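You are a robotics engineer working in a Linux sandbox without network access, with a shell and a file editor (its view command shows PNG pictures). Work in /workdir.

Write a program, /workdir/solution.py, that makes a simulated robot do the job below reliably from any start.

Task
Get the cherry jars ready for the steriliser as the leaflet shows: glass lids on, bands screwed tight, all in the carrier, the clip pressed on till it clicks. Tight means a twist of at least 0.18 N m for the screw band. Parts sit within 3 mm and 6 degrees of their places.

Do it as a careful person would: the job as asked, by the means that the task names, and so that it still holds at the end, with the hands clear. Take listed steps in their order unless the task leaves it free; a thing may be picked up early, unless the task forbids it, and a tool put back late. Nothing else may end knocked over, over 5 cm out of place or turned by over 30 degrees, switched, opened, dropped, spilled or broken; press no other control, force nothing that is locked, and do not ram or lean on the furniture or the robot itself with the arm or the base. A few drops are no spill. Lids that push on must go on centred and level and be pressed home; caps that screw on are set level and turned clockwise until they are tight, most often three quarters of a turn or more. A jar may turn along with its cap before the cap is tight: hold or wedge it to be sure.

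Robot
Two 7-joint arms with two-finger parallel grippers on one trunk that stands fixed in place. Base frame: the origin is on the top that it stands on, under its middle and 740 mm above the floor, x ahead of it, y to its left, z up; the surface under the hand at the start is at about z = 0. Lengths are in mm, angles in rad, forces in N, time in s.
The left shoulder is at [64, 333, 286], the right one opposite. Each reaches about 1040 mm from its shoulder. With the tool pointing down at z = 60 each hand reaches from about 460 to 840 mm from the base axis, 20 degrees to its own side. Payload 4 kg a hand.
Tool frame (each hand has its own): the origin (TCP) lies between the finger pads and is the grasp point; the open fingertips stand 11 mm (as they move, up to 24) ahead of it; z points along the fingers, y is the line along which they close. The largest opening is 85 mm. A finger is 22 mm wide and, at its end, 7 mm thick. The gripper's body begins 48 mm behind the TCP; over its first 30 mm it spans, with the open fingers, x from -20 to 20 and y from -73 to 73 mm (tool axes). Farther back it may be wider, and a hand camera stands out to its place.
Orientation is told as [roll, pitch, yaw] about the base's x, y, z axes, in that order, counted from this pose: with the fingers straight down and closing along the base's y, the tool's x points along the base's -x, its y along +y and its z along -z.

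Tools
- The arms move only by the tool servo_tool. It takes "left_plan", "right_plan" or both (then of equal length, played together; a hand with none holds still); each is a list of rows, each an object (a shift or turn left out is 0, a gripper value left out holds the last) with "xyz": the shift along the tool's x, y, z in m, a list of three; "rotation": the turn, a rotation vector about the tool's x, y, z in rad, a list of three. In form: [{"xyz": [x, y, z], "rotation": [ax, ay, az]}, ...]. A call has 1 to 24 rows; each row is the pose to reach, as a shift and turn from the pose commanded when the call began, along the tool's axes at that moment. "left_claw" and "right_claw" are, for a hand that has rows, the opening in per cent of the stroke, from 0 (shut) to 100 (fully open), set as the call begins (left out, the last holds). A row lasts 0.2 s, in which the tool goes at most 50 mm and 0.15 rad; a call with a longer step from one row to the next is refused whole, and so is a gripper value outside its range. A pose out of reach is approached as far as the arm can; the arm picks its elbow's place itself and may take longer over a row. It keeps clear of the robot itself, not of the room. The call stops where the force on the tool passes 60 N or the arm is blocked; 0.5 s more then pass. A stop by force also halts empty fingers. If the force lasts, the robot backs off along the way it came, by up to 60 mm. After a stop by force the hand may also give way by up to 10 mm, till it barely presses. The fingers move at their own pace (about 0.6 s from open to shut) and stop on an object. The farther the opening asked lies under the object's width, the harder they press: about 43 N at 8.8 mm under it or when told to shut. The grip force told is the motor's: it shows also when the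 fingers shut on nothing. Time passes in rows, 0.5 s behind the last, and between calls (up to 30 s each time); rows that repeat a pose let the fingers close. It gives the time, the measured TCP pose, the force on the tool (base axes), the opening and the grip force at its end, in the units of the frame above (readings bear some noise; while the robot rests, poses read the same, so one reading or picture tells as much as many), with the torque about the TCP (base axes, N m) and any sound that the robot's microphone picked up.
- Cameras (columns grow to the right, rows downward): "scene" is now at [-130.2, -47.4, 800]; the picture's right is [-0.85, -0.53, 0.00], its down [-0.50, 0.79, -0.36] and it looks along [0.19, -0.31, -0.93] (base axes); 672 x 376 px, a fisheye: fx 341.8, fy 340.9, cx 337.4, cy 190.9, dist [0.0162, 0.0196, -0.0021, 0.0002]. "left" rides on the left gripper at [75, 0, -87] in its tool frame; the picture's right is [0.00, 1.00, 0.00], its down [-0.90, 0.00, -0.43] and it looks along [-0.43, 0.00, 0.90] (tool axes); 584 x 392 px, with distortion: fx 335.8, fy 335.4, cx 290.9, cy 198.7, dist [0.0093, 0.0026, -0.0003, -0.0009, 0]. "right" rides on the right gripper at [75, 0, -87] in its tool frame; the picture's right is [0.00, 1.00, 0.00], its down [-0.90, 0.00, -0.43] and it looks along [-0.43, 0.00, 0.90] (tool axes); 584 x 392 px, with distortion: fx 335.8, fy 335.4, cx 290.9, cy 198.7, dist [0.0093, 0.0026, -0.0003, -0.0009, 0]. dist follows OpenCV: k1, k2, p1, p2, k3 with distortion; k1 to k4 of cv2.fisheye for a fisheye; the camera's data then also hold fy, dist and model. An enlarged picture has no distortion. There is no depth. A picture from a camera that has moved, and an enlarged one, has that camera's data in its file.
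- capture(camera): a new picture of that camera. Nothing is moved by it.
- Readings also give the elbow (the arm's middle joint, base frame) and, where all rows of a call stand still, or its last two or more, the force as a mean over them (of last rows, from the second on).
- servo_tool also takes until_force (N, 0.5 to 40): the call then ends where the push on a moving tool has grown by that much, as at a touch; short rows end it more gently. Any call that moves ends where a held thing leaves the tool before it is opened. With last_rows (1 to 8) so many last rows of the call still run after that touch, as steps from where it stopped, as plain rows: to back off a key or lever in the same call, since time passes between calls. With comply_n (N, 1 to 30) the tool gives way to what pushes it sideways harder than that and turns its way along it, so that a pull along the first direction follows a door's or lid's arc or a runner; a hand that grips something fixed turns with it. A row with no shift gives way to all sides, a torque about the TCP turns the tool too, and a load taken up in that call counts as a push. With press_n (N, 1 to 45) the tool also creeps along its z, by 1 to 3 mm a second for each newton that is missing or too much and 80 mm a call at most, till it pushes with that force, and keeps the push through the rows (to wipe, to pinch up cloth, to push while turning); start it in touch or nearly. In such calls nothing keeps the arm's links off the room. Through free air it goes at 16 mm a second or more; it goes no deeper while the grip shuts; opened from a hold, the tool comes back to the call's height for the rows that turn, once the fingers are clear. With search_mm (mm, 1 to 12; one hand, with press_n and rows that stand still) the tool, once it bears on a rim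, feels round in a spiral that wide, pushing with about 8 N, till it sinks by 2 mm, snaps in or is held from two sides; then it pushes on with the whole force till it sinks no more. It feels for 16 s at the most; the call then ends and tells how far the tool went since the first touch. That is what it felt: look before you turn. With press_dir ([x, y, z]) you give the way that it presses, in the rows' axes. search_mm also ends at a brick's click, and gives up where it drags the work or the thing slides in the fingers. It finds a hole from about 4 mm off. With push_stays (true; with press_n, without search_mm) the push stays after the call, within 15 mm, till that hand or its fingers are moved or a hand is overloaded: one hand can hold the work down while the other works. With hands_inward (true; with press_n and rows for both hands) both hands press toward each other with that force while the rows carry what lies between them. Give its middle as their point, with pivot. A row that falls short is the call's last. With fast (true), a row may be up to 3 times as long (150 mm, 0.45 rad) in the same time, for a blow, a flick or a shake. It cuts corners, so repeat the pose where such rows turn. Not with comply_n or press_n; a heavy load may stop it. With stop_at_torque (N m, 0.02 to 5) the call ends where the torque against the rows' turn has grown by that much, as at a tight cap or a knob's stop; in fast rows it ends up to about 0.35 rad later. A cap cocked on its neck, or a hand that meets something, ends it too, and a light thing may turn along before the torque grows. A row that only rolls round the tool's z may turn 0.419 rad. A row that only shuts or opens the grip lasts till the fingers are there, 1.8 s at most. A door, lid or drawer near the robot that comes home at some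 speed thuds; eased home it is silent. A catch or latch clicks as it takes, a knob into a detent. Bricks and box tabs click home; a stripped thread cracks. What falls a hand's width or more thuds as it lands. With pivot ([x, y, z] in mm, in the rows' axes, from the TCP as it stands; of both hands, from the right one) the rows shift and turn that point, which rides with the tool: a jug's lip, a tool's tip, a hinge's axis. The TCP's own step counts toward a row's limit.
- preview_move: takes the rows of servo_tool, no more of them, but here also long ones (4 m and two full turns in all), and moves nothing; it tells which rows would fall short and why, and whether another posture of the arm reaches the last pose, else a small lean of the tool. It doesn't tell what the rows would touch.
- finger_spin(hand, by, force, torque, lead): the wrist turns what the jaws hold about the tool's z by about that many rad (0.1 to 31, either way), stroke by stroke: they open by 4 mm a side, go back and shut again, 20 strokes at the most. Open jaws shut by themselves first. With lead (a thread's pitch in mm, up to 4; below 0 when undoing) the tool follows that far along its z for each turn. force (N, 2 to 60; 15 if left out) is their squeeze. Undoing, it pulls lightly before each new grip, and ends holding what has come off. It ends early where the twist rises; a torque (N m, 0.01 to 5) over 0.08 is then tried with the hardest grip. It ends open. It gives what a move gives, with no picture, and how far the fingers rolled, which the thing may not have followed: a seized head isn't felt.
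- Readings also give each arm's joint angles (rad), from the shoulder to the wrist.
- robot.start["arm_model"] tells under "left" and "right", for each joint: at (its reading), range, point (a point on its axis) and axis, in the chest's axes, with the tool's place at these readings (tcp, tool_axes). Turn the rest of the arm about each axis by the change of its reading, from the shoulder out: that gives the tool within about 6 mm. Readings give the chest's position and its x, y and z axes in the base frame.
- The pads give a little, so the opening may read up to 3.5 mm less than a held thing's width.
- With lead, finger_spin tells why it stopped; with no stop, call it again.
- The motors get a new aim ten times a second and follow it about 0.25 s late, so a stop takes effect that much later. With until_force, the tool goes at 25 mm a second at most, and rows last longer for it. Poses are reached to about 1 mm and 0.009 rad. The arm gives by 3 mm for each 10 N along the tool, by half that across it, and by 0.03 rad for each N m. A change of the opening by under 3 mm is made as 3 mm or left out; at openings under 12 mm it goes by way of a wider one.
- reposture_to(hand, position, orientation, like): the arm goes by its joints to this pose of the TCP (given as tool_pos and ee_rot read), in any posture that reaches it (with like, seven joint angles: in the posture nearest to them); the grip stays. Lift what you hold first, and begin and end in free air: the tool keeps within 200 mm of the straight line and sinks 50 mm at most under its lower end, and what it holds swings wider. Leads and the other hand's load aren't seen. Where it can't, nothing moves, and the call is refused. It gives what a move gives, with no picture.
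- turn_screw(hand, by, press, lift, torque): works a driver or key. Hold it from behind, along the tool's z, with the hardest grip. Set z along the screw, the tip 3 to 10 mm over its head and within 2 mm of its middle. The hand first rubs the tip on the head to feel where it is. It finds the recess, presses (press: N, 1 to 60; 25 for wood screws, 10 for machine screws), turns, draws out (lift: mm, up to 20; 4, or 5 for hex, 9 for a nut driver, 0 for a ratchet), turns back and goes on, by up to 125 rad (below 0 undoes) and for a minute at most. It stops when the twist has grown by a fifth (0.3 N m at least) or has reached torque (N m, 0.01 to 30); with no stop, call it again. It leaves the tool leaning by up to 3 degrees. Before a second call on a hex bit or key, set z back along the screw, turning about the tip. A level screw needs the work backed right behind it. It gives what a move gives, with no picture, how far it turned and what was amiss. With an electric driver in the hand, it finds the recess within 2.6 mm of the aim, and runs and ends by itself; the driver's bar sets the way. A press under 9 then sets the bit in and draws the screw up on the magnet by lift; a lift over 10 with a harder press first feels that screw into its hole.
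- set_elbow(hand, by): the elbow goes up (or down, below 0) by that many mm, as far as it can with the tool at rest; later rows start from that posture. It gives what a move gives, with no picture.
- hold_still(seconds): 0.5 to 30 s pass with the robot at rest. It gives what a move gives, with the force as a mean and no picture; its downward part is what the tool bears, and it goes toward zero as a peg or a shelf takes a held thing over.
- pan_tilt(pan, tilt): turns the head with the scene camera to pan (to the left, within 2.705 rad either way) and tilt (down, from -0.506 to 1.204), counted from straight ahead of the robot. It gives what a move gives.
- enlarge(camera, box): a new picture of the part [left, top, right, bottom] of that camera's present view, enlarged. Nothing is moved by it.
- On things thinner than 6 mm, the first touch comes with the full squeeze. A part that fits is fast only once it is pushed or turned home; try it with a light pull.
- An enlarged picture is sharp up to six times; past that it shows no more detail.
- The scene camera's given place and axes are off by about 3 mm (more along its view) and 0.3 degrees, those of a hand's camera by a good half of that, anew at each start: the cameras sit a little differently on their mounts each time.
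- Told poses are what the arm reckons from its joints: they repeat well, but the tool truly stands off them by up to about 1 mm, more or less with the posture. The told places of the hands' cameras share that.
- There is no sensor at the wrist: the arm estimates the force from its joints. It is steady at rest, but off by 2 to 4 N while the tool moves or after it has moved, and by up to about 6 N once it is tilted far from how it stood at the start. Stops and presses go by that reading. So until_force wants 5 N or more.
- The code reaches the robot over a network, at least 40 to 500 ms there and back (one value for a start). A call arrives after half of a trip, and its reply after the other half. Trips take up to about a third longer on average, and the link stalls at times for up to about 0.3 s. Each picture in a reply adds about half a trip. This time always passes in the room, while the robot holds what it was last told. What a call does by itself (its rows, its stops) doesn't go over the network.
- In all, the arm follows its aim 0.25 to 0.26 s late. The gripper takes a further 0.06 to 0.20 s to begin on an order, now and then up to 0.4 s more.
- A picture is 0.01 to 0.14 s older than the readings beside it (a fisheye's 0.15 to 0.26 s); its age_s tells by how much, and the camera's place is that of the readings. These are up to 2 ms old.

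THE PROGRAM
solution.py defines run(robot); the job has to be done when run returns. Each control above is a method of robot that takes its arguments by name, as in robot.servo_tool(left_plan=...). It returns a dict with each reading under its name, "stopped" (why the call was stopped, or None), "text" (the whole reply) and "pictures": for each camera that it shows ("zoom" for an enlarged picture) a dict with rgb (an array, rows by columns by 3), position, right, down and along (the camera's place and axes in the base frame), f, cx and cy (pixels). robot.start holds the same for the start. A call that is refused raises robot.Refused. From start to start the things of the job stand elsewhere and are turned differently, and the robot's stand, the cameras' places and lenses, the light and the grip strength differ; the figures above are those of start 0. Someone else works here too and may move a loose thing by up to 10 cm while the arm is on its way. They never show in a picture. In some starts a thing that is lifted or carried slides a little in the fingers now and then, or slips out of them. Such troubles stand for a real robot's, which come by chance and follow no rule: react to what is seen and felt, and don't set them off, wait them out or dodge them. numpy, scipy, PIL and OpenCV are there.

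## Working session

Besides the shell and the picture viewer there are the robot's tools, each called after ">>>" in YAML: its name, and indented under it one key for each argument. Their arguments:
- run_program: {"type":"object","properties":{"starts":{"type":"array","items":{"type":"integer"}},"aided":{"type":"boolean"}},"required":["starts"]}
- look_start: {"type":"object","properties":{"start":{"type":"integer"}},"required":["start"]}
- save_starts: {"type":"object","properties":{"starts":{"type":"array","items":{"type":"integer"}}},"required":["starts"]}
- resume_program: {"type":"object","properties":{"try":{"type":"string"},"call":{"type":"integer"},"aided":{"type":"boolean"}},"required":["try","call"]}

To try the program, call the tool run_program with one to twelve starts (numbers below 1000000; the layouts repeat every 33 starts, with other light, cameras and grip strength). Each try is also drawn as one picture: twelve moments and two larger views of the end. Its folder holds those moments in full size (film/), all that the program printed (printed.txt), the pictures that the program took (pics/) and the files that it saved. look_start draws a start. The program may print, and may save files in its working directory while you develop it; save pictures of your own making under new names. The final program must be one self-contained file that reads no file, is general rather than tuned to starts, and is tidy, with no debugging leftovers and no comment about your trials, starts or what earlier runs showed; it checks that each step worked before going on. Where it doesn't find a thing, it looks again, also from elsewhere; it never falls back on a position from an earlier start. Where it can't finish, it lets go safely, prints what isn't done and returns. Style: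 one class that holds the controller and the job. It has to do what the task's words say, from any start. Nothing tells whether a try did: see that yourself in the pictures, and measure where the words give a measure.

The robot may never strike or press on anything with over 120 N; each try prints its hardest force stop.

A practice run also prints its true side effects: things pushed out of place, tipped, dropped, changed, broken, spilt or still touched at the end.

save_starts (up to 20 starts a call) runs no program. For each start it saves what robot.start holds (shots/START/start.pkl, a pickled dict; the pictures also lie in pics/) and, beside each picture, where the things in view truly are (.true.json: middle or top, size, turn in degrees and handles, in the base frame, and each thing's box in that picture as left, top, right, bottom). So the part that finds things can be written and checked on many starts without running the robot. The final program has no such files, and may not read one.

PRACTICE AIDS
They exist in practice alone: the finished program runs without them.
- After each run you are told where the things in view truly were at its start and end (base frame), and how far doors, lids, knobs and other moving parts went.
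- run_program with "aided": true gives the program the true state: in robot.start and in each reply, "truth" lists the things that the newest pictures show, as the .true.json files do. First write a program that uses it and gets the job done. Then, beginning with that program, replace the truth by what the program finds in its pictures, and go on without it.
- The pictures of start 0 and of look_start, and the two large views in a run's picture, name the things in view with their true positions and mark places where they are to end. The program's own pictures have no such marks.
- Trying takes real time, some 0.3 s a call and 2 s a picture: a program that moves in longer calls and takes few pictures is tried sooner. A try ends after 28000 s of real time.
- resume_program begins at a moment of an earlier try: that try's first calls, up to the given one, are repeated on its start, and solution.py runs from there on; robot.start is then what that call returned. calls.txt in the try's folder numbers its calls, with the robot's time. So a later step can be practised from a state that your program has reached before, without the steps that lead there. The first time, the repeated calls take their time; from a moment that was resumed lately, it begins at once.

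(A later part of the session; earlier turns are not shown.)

View /workdir/dev/m0.jpg

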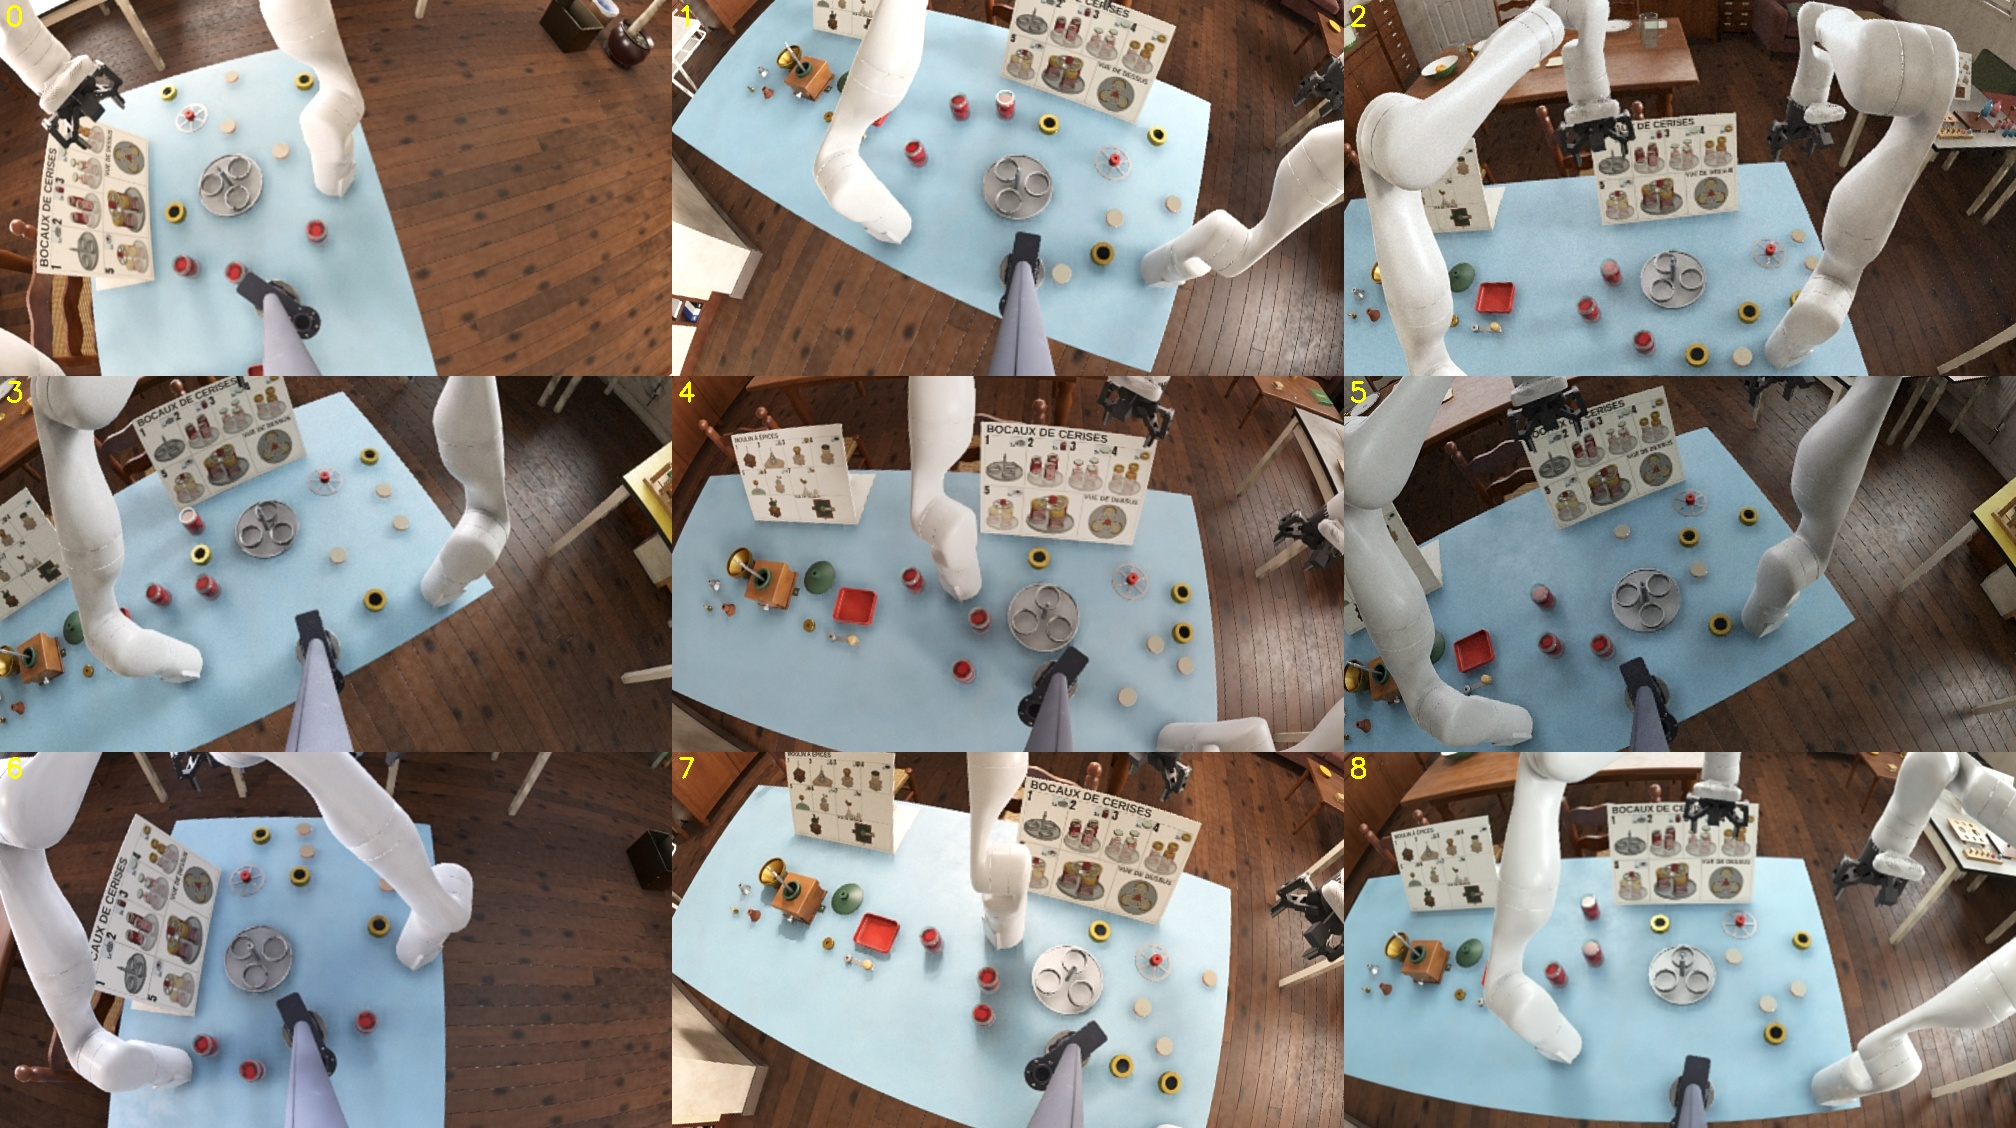

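View /workdir/dev/m1.jpg

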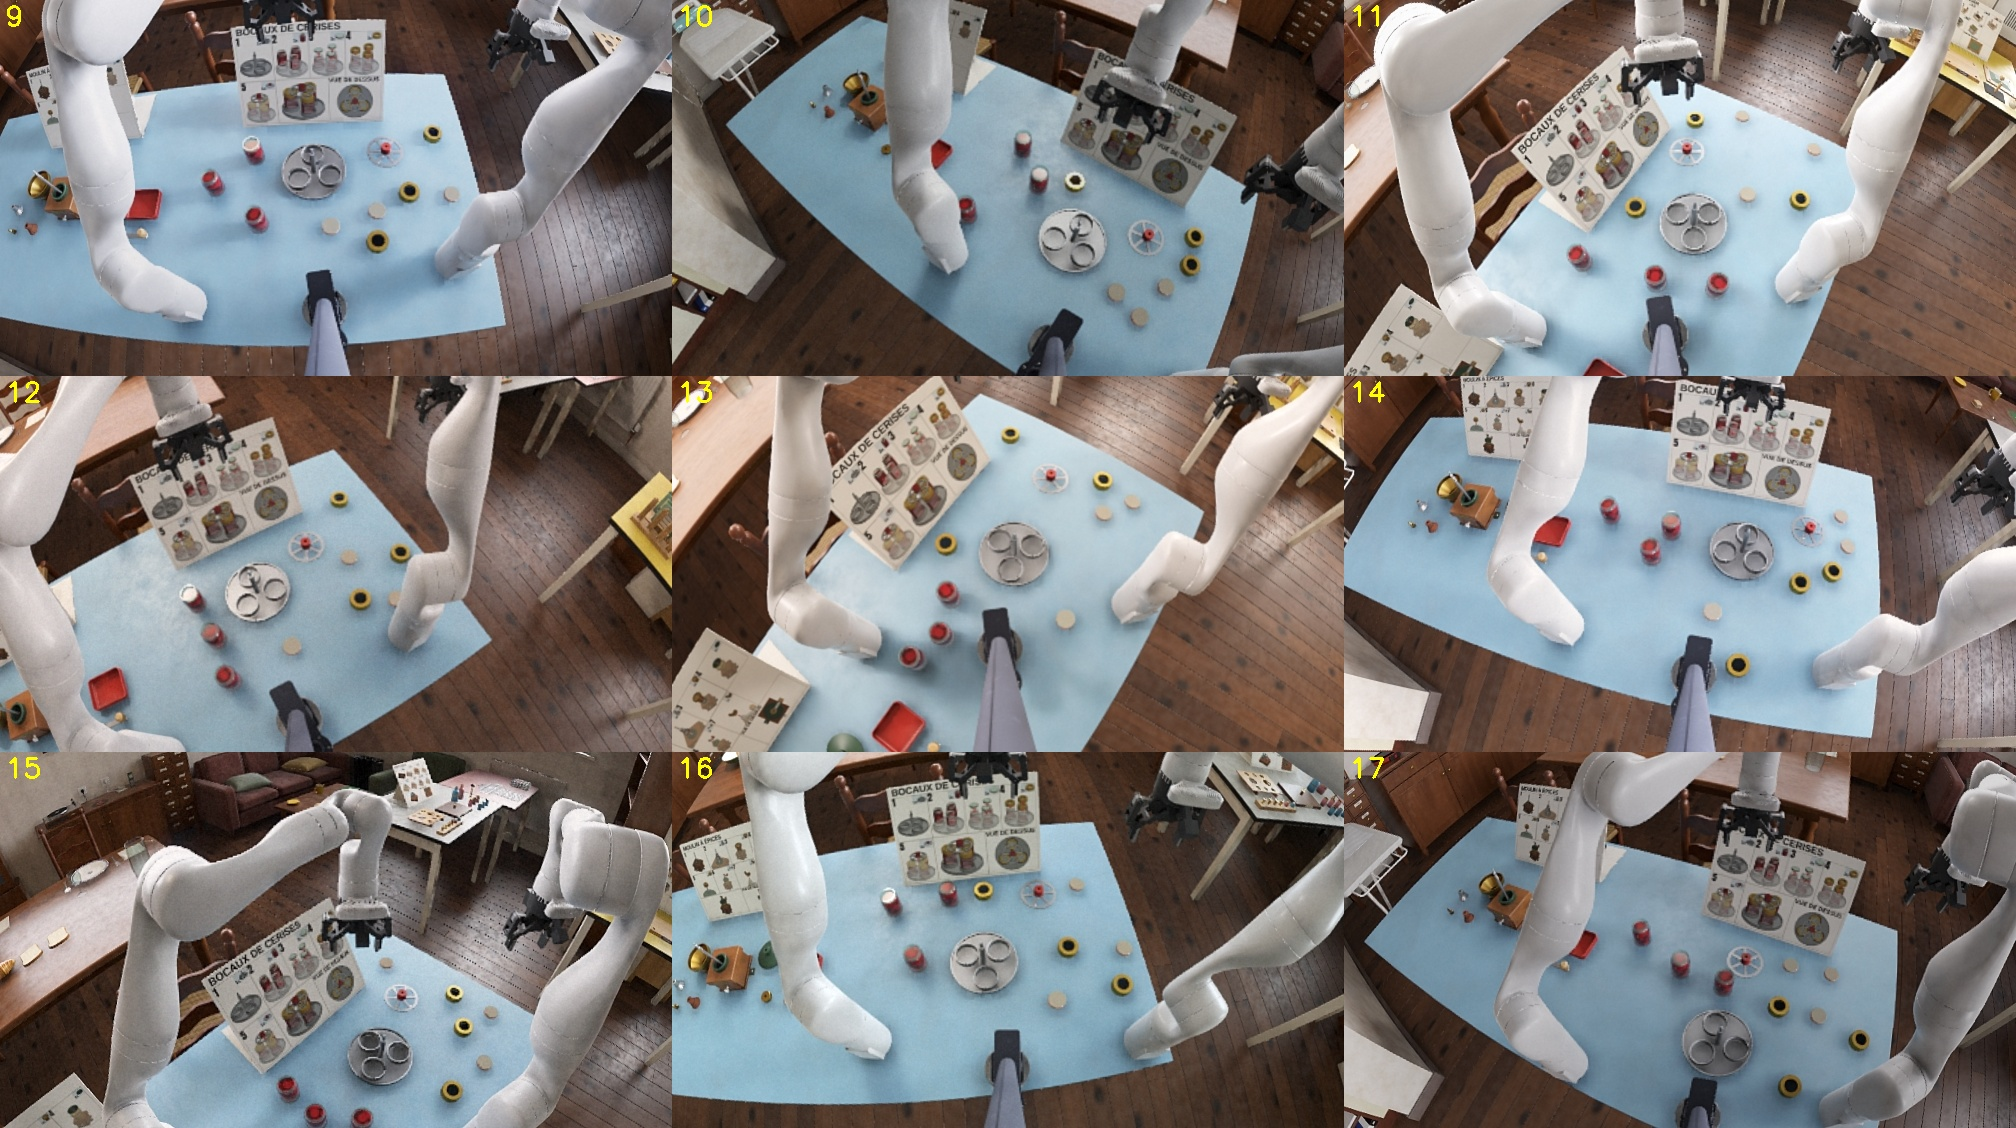

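View /workdir/dev/m2.jpg

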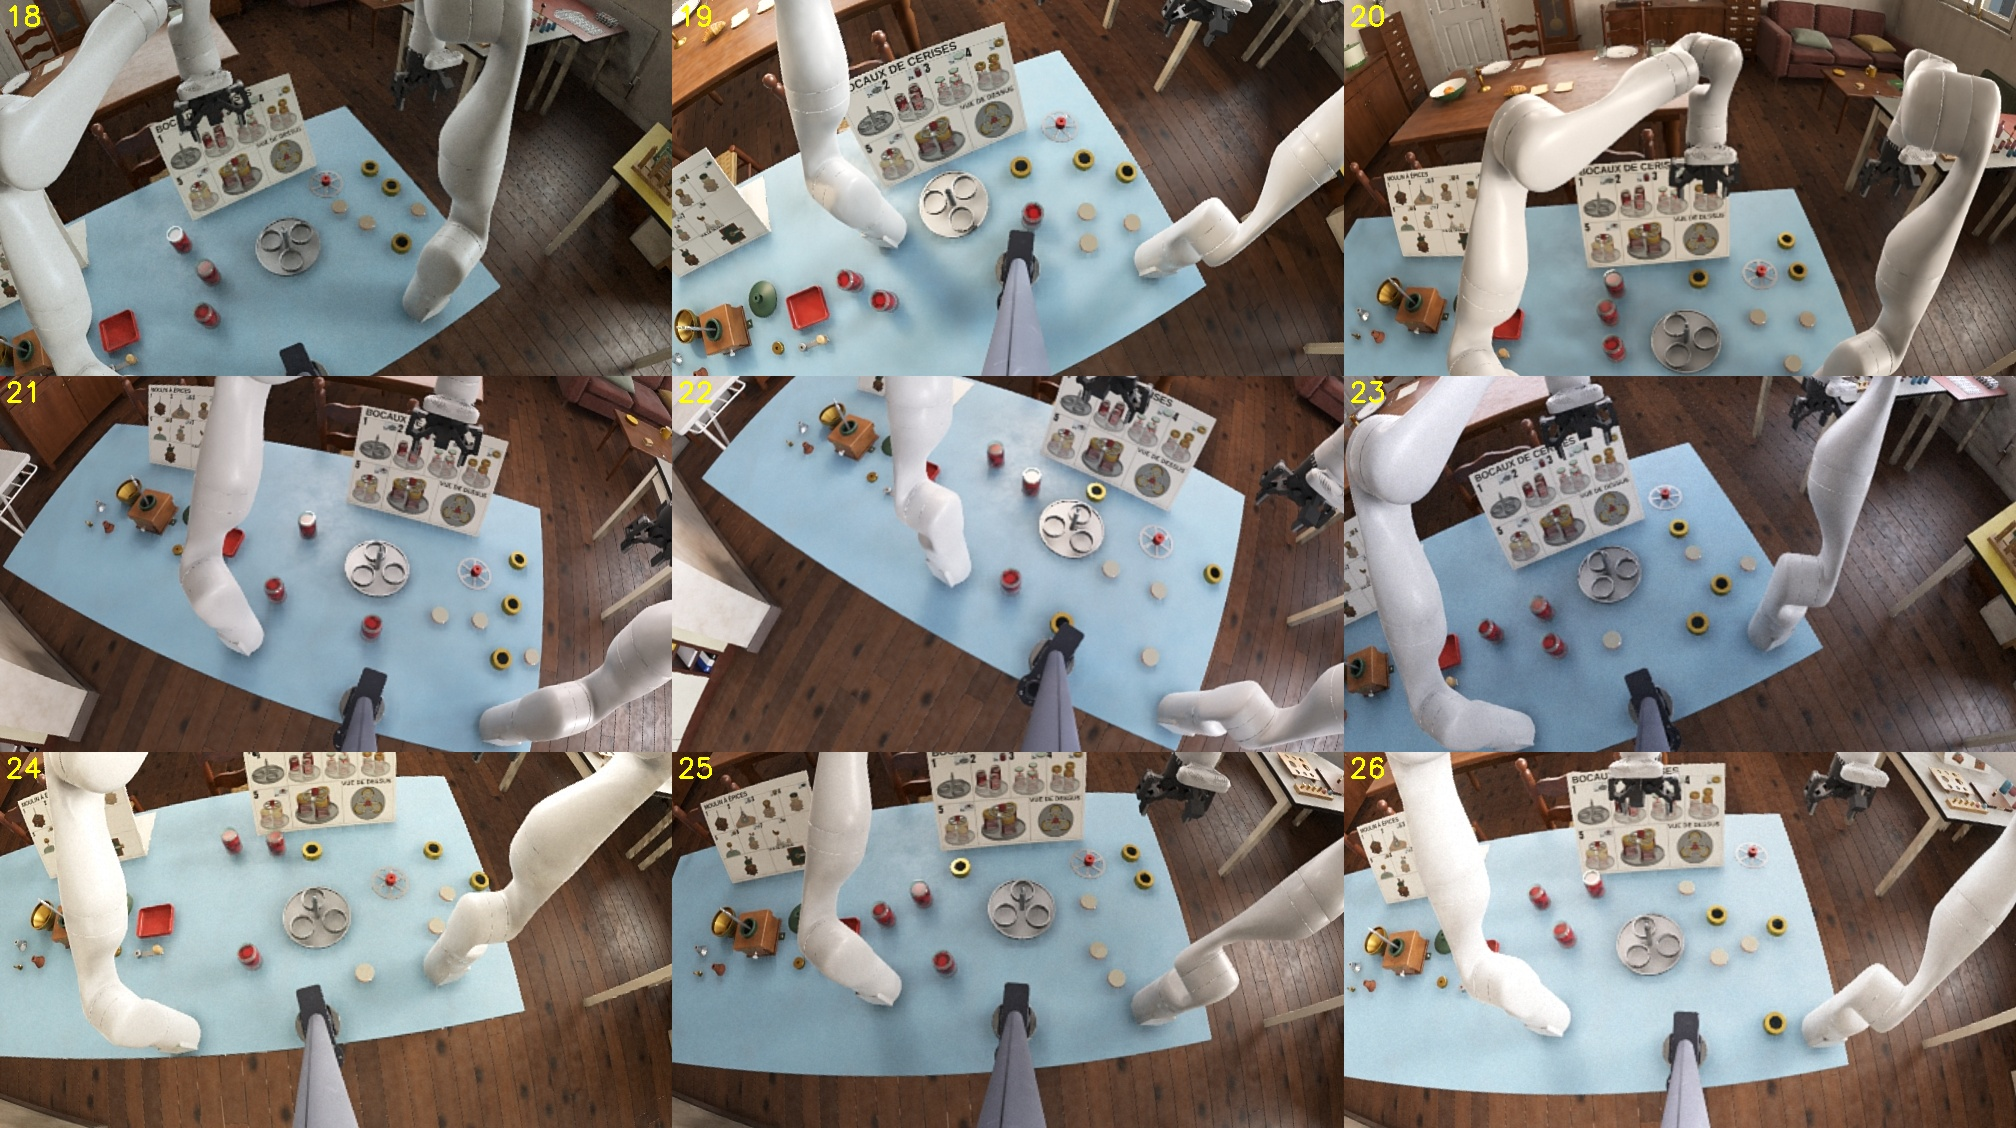

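View /workdir/dev/m3.jpg

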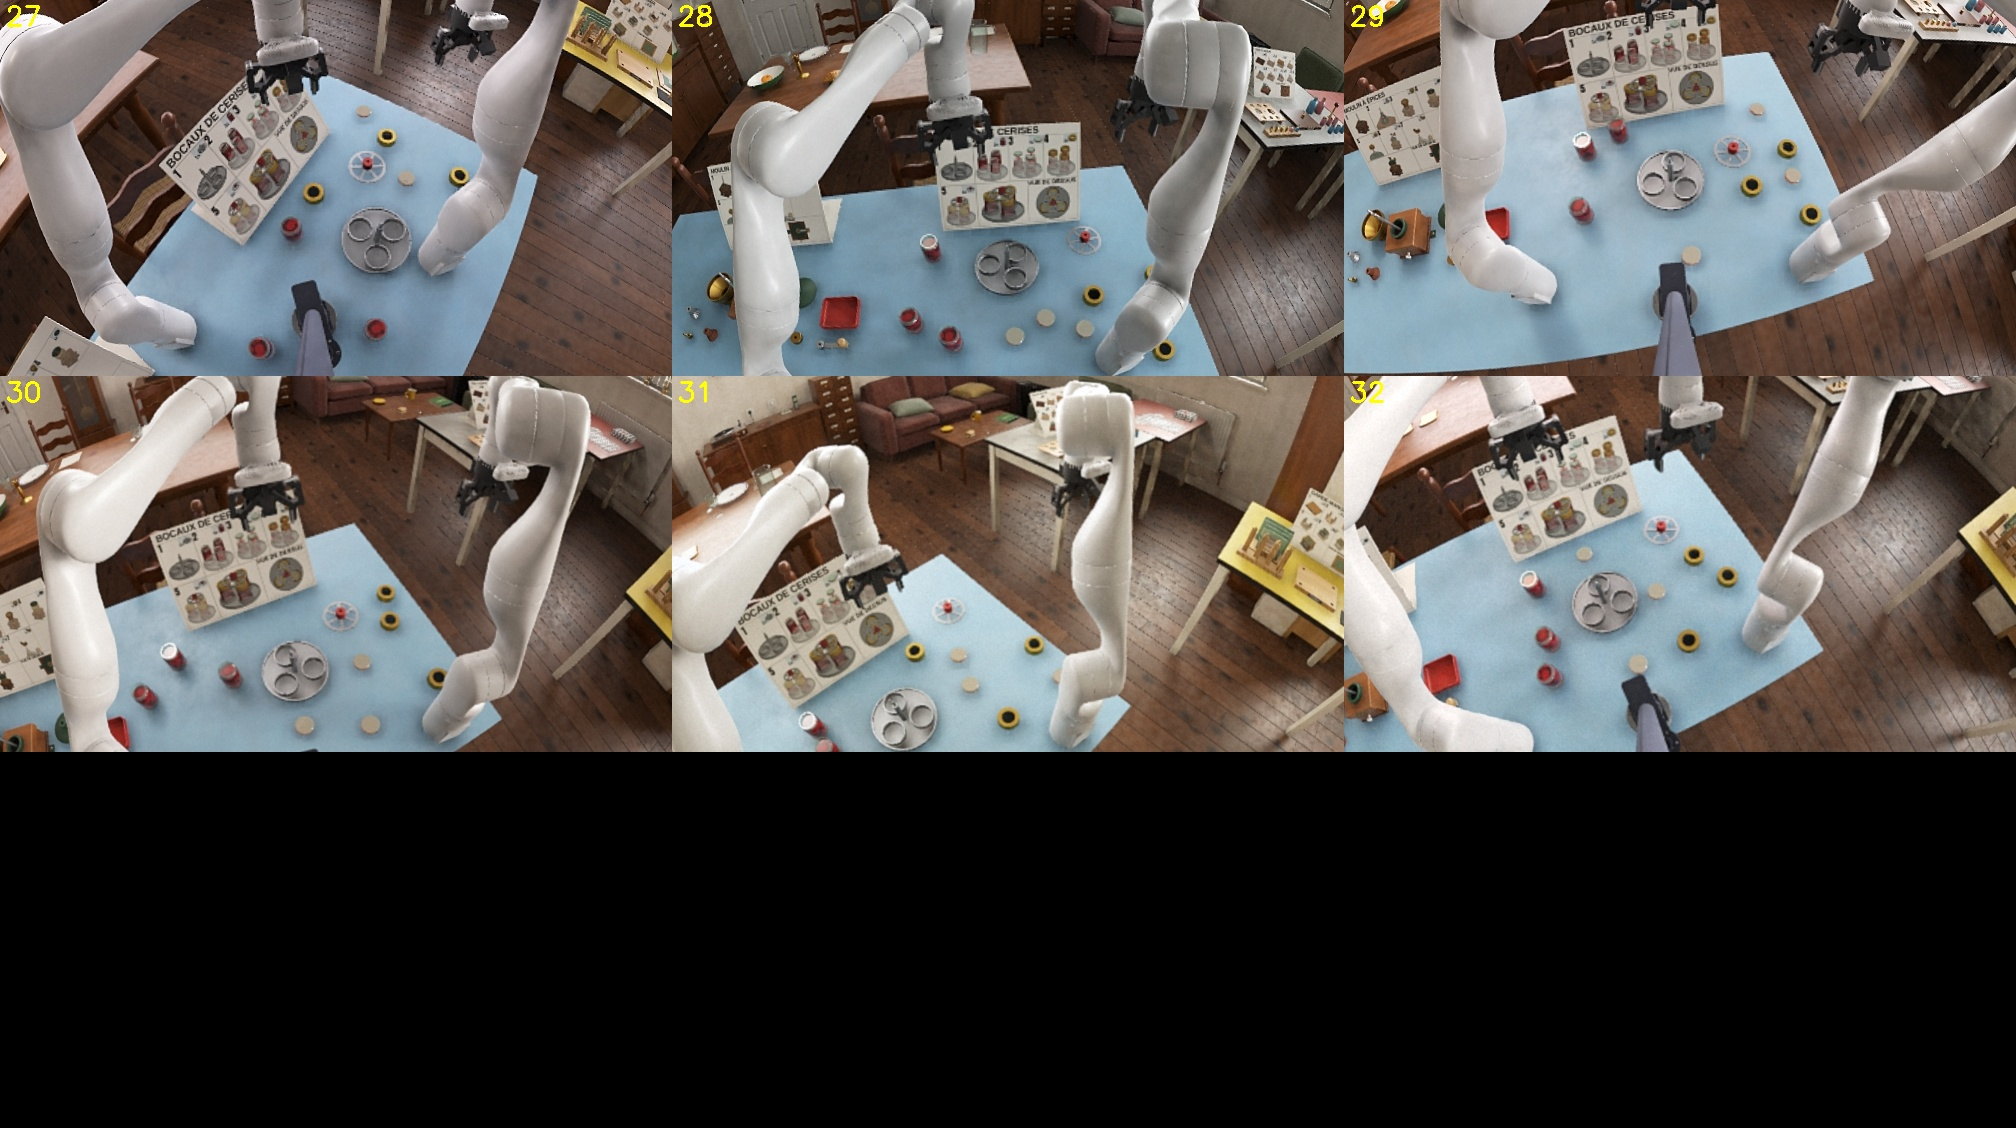

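```bash
cd /workdir; cat > solution.py <<'E'
import numpy as np, cv2
def run(robot):
    def sv(n,r,c='zoom'):
        p=r['pictures'][c]; cv2.imwrite(n+'.png',p['rgb'][:,:,::-1]); print(n,{a:(b if a!='rgb' else b.shape) for a,b in p.items()})
    r=robot.enlarge(camera='scene',box=[300,35,500,175]); sv('leaf',r); print(r['text'])
    r=robot.enlarge(camera='scene',box=[305,55,405,125]); sv('leafa',r)
    r=robot.enlarge(camera='scene',box=[390,55,490,125]); sv('leafb',r)
    r=robot.enlarge(camera='scene',box=[305,105,405,175]); sv('leafc',r)
    r=robot.enlarge(camera='scene',box=[385,105,485,175]); sv('leafd',r)
    r=robot.enlarge(camera='scene',box=[285,200,415,290]); sv('carrier',r)
    r=robot.enlarge(camera='scene',box=[430,180,540,280]); sv('parts',r)
    r=robot.capture(camera='left'); print(r['text']); print(r.keys())
    r=robot.servo_tool(left_plan=[{'xyz':[0,0,-0.02]}]); print(r['text']); print(r.keys(), r['pictures'].keys())
    r=robot.preview_move(left_plan=[{'xyz':[0.4,0,0.2]}]); print(r['text']); print(r.keys())
    r=robot.preview_move(left_plan=[{'xyz':[0.1,0,0.2]}]); print(r['text']); print(r.keys())
    r=robot.pan_tilt(pan=0,tilt=1.2); print(r['text']); print(r['pictures'].keys())
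    print([a for a in dir(robot) if not a.startswith('_')])
E
```

```text
(no output)
```

>>> run_program:
  starts: [4]
  aided: true

```text
start 4: the program ran to its end; ended at 8 s after 12 calls; force stops 0; side effects: none; picture: runs/004_start4/film.png
truly, at the start (base frame, mm): jar carrier middle [115.0, 117.0, 57.0], turned -64.0 degrees; cherry jar middle [-109.0, 173.0, 39.0], turned -74.0 degrees; glass lid middle [79.0, -161.0, 7.0], turned -126.0 degrees; cherry jar middle [-25.0, 420.0, 39.0], turned -113.0 degrees; glass lid middle [230.0, -149.0, 7.0], turned -144.0 degrees; cherry jar middle [4.0, 222.0, 39.0], turned 64.0 degrees; glass lid middle [233.0, -248.0, 7.0], turned 140.0 degrees; screw band middle [301.0, -198.0, 11.0], turned 62.0 degrees; screw band middle [231.0, 221.0, 11.0], turned 153.0 degrees; screw band middle [395.0, -140.0, 11.0], turned 106.0 degrees; spring clip middle [337.0, -6.0, 14.0], turned 81.0 degrees; jar leaflet middle [394.0, 273.0, 133.0], turned -56.0 degrees
truly, at the end (base frame, mm): jar carrier middle [115.0, 117.0, 57.0], turned -64.0 degrees; cherry jar middle [-109.0, 173.0, 39.0], turned -74.0 degrees; glass lid middle [79.0, -161.0, 7.0], turned -126.0 degrees; cherry jar middle [-25.0, 420.0, 39.0], turned -113.0 degrees; glass lid middle [230.0, -149.0, 7.0], turned -144.0 degrees; cherry jar middle [4.0, 222.0, 39.0], turned 64.0 degrees; glass lid middle [233.0, -248.0, 7.0], turned 140.0 degrees; screw band middle [301.0, -198.0, 11.0], turned 62.0 degrees; screw band middle [231.0, 221.0, 11.0], turned 153.0 degrees; screw band middle [395.0, -140.0, 11.0], turned 106.0 degrees; spring clip middle [337.0, -6.0, 14.0], turned 81.0 degrees; jar leaflet middle [394.0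, 273.0, 133.0], turned -56.0 degrees
parts {'position': array([-113.6,   37.9,  803.1]), 'right': array([ 0.6325, -0.7745,  0.    ]), 'down': array([-0.7055, -0.5761, -0.4128]), 'along': array([ 0.3197,  0.2611, -0.9108]), 'f': 1656.5, 'cx': -459.8, 'cy': 116.4, 'age_s': 0.184, 'rgb': (672, 672, 3)}
taken
dict_keys(['stopped', 'text', 'taken', 'truth', 'pictures'])
time: 5.5
left_tool_pos: [425.9, 174.2, 372.2]
left_ee_rot: [0.0, -0.002, 0.002]
left_force: [2.1, 1.5, -0.8]
left_wrist_torque: [-0.22, 0.35, -0.12]
left_width: 85.3
left_gripper_force: 0.1
left_joint angles: [-0.106, 0.262, -0.681, 1.407, 0.164, 1.529, 2.576]
left_elbow: [164.1, 348.0, 693.2]
right_tool_pos: [473.6, -266.4, 296.1]
right_ee_rot: [0.0, 0.0, 0.0]
right_force: [0.0, 0.1, 0.0]
right_wrist_torque: [0.0, 0.0, 0.0]
right_width: 85.3
right_gripper_force: 0.0
right_joint angles: [-0.614, 0.557, -1.25, 1.539, 0.531, 1.429, 2.478]
right_elbow: [232.0, -463.0, 646.0]
left joints allow a turn about the tool's z of: [0.524, -5.76]
chest position: [0.1, 0.1, 285.9]
chest axes: [[1.0, 0.0, 0.0], [0.0, 1.0, 0.0], [0.0, 0.0, 1.0]]
head pan, tilt: [0.684, 1.145]
dict_keys(['stopped', 'text', 'time', 'left_tool_pos', 'left_ee_rot', 'left_force', 'left_wrist_torque', 'left_width', 'left_gripper_force', 'left_joint angles', 'left_elbow', 'right_tool_pos', 'right_ee_rot', 'right_force', 'right_wrist_torque', 'right_width', 'right_gripper_force', 'right_joint angles', 'right_elbow', "left joints allow a turn about the tool's z of", 'chest position', 'chest axes', 'head pan, tilt', 'truth', 'pictures']) dict_keys([])
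every row is in reach
dict_keys(['stopped', 'text', 'every row is in reach', 'truth', 'pictures'])
every row is in reach
dict_keys(['stopped', 'text', 'every row is in reach', 'truth', 'pictures'])
time: 8.0
left_tool_pos: [425.9, 174.2, 372.3]
left_ee_rot: [0.0, 0.0, 0.002]
left_force: [1.9, 1.3, -1.1]
left_wrist_torque: [-0.18, 0.32, -0.14]
left_width: 85.3
left_gripper_force: 0.0
left_joint angles: [-0.106, 0.262, -0.681, 1.405, 0.164, 1.531, 2.576]
left_elbow: [164.1, 348.0, 693.2]
right_tool_pos: [473.6, -266.4, 296.2]
right_ee_rot: [0.0, 0.0, 0.0]
right_force: [0.1, 0.0, 0.0]
right_wrist_torque: [0.0, 0.0, 0.0]
right_width: 85.3
right_gripper_force: 0.1
right_joint angles: [-0.616, 0.557, -1.25, 1.539, 0.531, 1.429, 2.478]
right_elbow: [232.0, -463.0, 646.0]
chest position: [0.1, 0.1, 285.9]
chest axes: [[1.0, 0.0, 0.0], [0.0, 1.0, 0.0], [0.0, 0.0, 1.0]]
head pan, tilt: [0.002, 1.201]
dict_keys([])
['Refused', 'start']
```

```bash
cd /workdir; ls -R runs/004_start4; cat runs/004_start4/printed.txt | head -30; cat runs/004_start4/calls.txt
```

```text
runs/004_start4:
calls.txt
carrier.png
film
film.png
leaf.png
leafa.png
leafb.png
leafc.png
leafd.png
parts.png
pics
printed.txt
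solution.py

runs/004_start4/film:
00_0s.png
01_0s.png
02_0s.png
03_5s.png
04_5s.png
05_5s.png
06_5s.png
07_5s.png
08_5s.png
09_8s.png
10_8s.png
11_8s.png

runs/004_start4/pics:
000_left.json
000_left.png
000_right.json
000_right.png
000_scene.json
000_scene.png
001_zoom.json
001_zoom.png
002_zoom.json
002_zoom.png
003_zoom.json
003_zoom.png
004_zoom.json
004_zoom.png
005_zoom.json
005_zoom.png
006_zoom.json
006_zoom.png
007_zoom.json
007_zoom.png
008_left.json
008_left.png
leaf {'position': array([-113.6,   37.9,  803.1]), 'right': array([ 0.6325, -0.7746,  0.    ]), 'down': array([-0.7055, -0.5761, -0.4128]), 'along': array([ 0.3197,  0.2611, -0.9108]), 'f': 1004.1, 'cx': 117.8, 'cy': 625.6, 'age_s': 0.19, 'rgb': (672, 672, 3)}
2.94 times; it has an f, cx and cy of its own
leafa {'position': array([-113.6,   37.9,  803.1]), 'right': array([ 0.6325, -0.7745,  0.    ]), 'down': array([-0.7055, -0.5761, -0.4128]), 'along': array([ 0.3197,  0.2611, -0.9108]), 'f': 2161.1, 'cx': 216.1, 'cy': 1006.9, 'age_s': 0.195, 'rgb': (672, 672, 3)}
leafb {'position': array([-113.6,   37.9,  803.1]), 'right': array([ 0.6325, -0.7745,  0.    ]), 'down': array([-0.7055, -0.5761, -0.4128]), 'along': array([ 0.3197,  0.2611, -0.9108]), 'f': 1938.3, 'cx': -304.1, 'cy': 962.4, 'age_s': 0.18, 'rgb': (672, 672, 3)}
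leafc {'position': array([-113.6,   37.9,  803.1]), 'right': array([ 0.6325, -0.7745,  0.    ]), 'down': array([-0.7055, -0.5761, -0.4128]), 'along': array([ 0.3197,  0.2611, -0.9108]), 'f': 2231.6, 'cx': 216.2, 'cy': 678.8, 'age_s': 0.165, 'rgb': (672, 672, 3)}
leafd {'position': array([-113.6,   37.9,  803.1]), 'right': array([ 0.6325, -0.7745,  0.    ]), 'down': array([-0.7055, -0.5761, -0.4128]), 'along': array([ 0.3197,  0.2611, -0.9108]), 'f': 2046.4, 'cx': -287.2, 'cy': 663.6, 'age_s': 0.184, 'rgb': (672, 672, 3)}
carrier {'position': array([-113.6,   37.9,  803.1]), 'right': array([ 0.6325, -0.7745,  0.    ]), 'down': array([-0.7055, -0.5761, -0.4128]), 'along': array([ 0.3197,  0.2611, -0.9108]), 'f': 1697.6, 'cx': 269.1, 'cy': 55.2, 'age_s': 0.169, 'rgb': (672, 672, 3)}
parts {'position': array([-113.6,   37.9,  803.1]), 'right': array([ 0.6325, -0.7745,  0.    ]), 'down': array([-0.7055, -0.5761, -0.4128]), 'along': array([ 0.3197,  0.2611, -0.9108]), 'f': 1656.5, 'cx': -459.8, 'cy': 116.4, 'age_s': 0.184, 'rgb': (672, 672, 3)}
taken
dict_keys(['stopped', 'text', 'taken', 'truth', 'pictures'])
time: 5.5
left_tool_pos: [425.9, 174.2, 372.2]
left_ee_rot: [0.0, -0.002, 0.002]
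left_force: [2.1, 1.5, -0.8]
left_wrist_torque: [-0.22, 0.35, -0.12]
left_width: 85.3
left_gripper_force: 0.1
left_joint angles: [-0.106, 0.262, -0.681, 1.407, 0.164, 1.529, 2.576]
left_elbow: [164.1, 348.0, 693.2]
right_tool_pos: [473.6, -266.4, 296.1]
right_ee_rot: [0.0, 0.0, 0.0]
right_force: [0.0, 0.1, 0.0]
right_wrist_torque: [0.0, 0.0, 0.0]
right_width: 85.3
right_gripper_force: 0.0
right_joint angles: [-0.614, 0.557, -1.25, 1.539, 0.531, 1.429, 2.478]
right_elbow: [232.0, -463.0, 646.0]
left joints allow a turn about the tool's z of: [0.524, -5.76]
chest position: [0.1, 0.1, 285.9]
chest axes: [[1.0, 0.0, 0.0], [0.0, 1.0, 0.0], [0.0, 0.0, 1.0]]
1 0.2 s enlarge
2 0.8 s enlarge
3 1.3 s enlarge
4 1.9 s enlarge
5 2.6 s enlarge
6 3.1 s enlarge
7 3.7 s enlarge
8 4.3 s capture
9 5.5 s servo_tool
10 5.8 s preview_move
11 6.2 s preview_move
12 8.0 s pan_tilt
```

```bash
cd /workdir/runs/004_start4; python3 -c "
import cv2,numpy as np
r=lambda n:cv2.imread(n+'.png')
cv2.imwrite('/workdir/dev/t.jpg',np.vstack([np.hstack([r('leafa'),r('leafb'),r('carrier')]),np.hstack([r('leafc'),r('leafd'),r('parts')])]),[1,92])"
```

```text
(no output)
```

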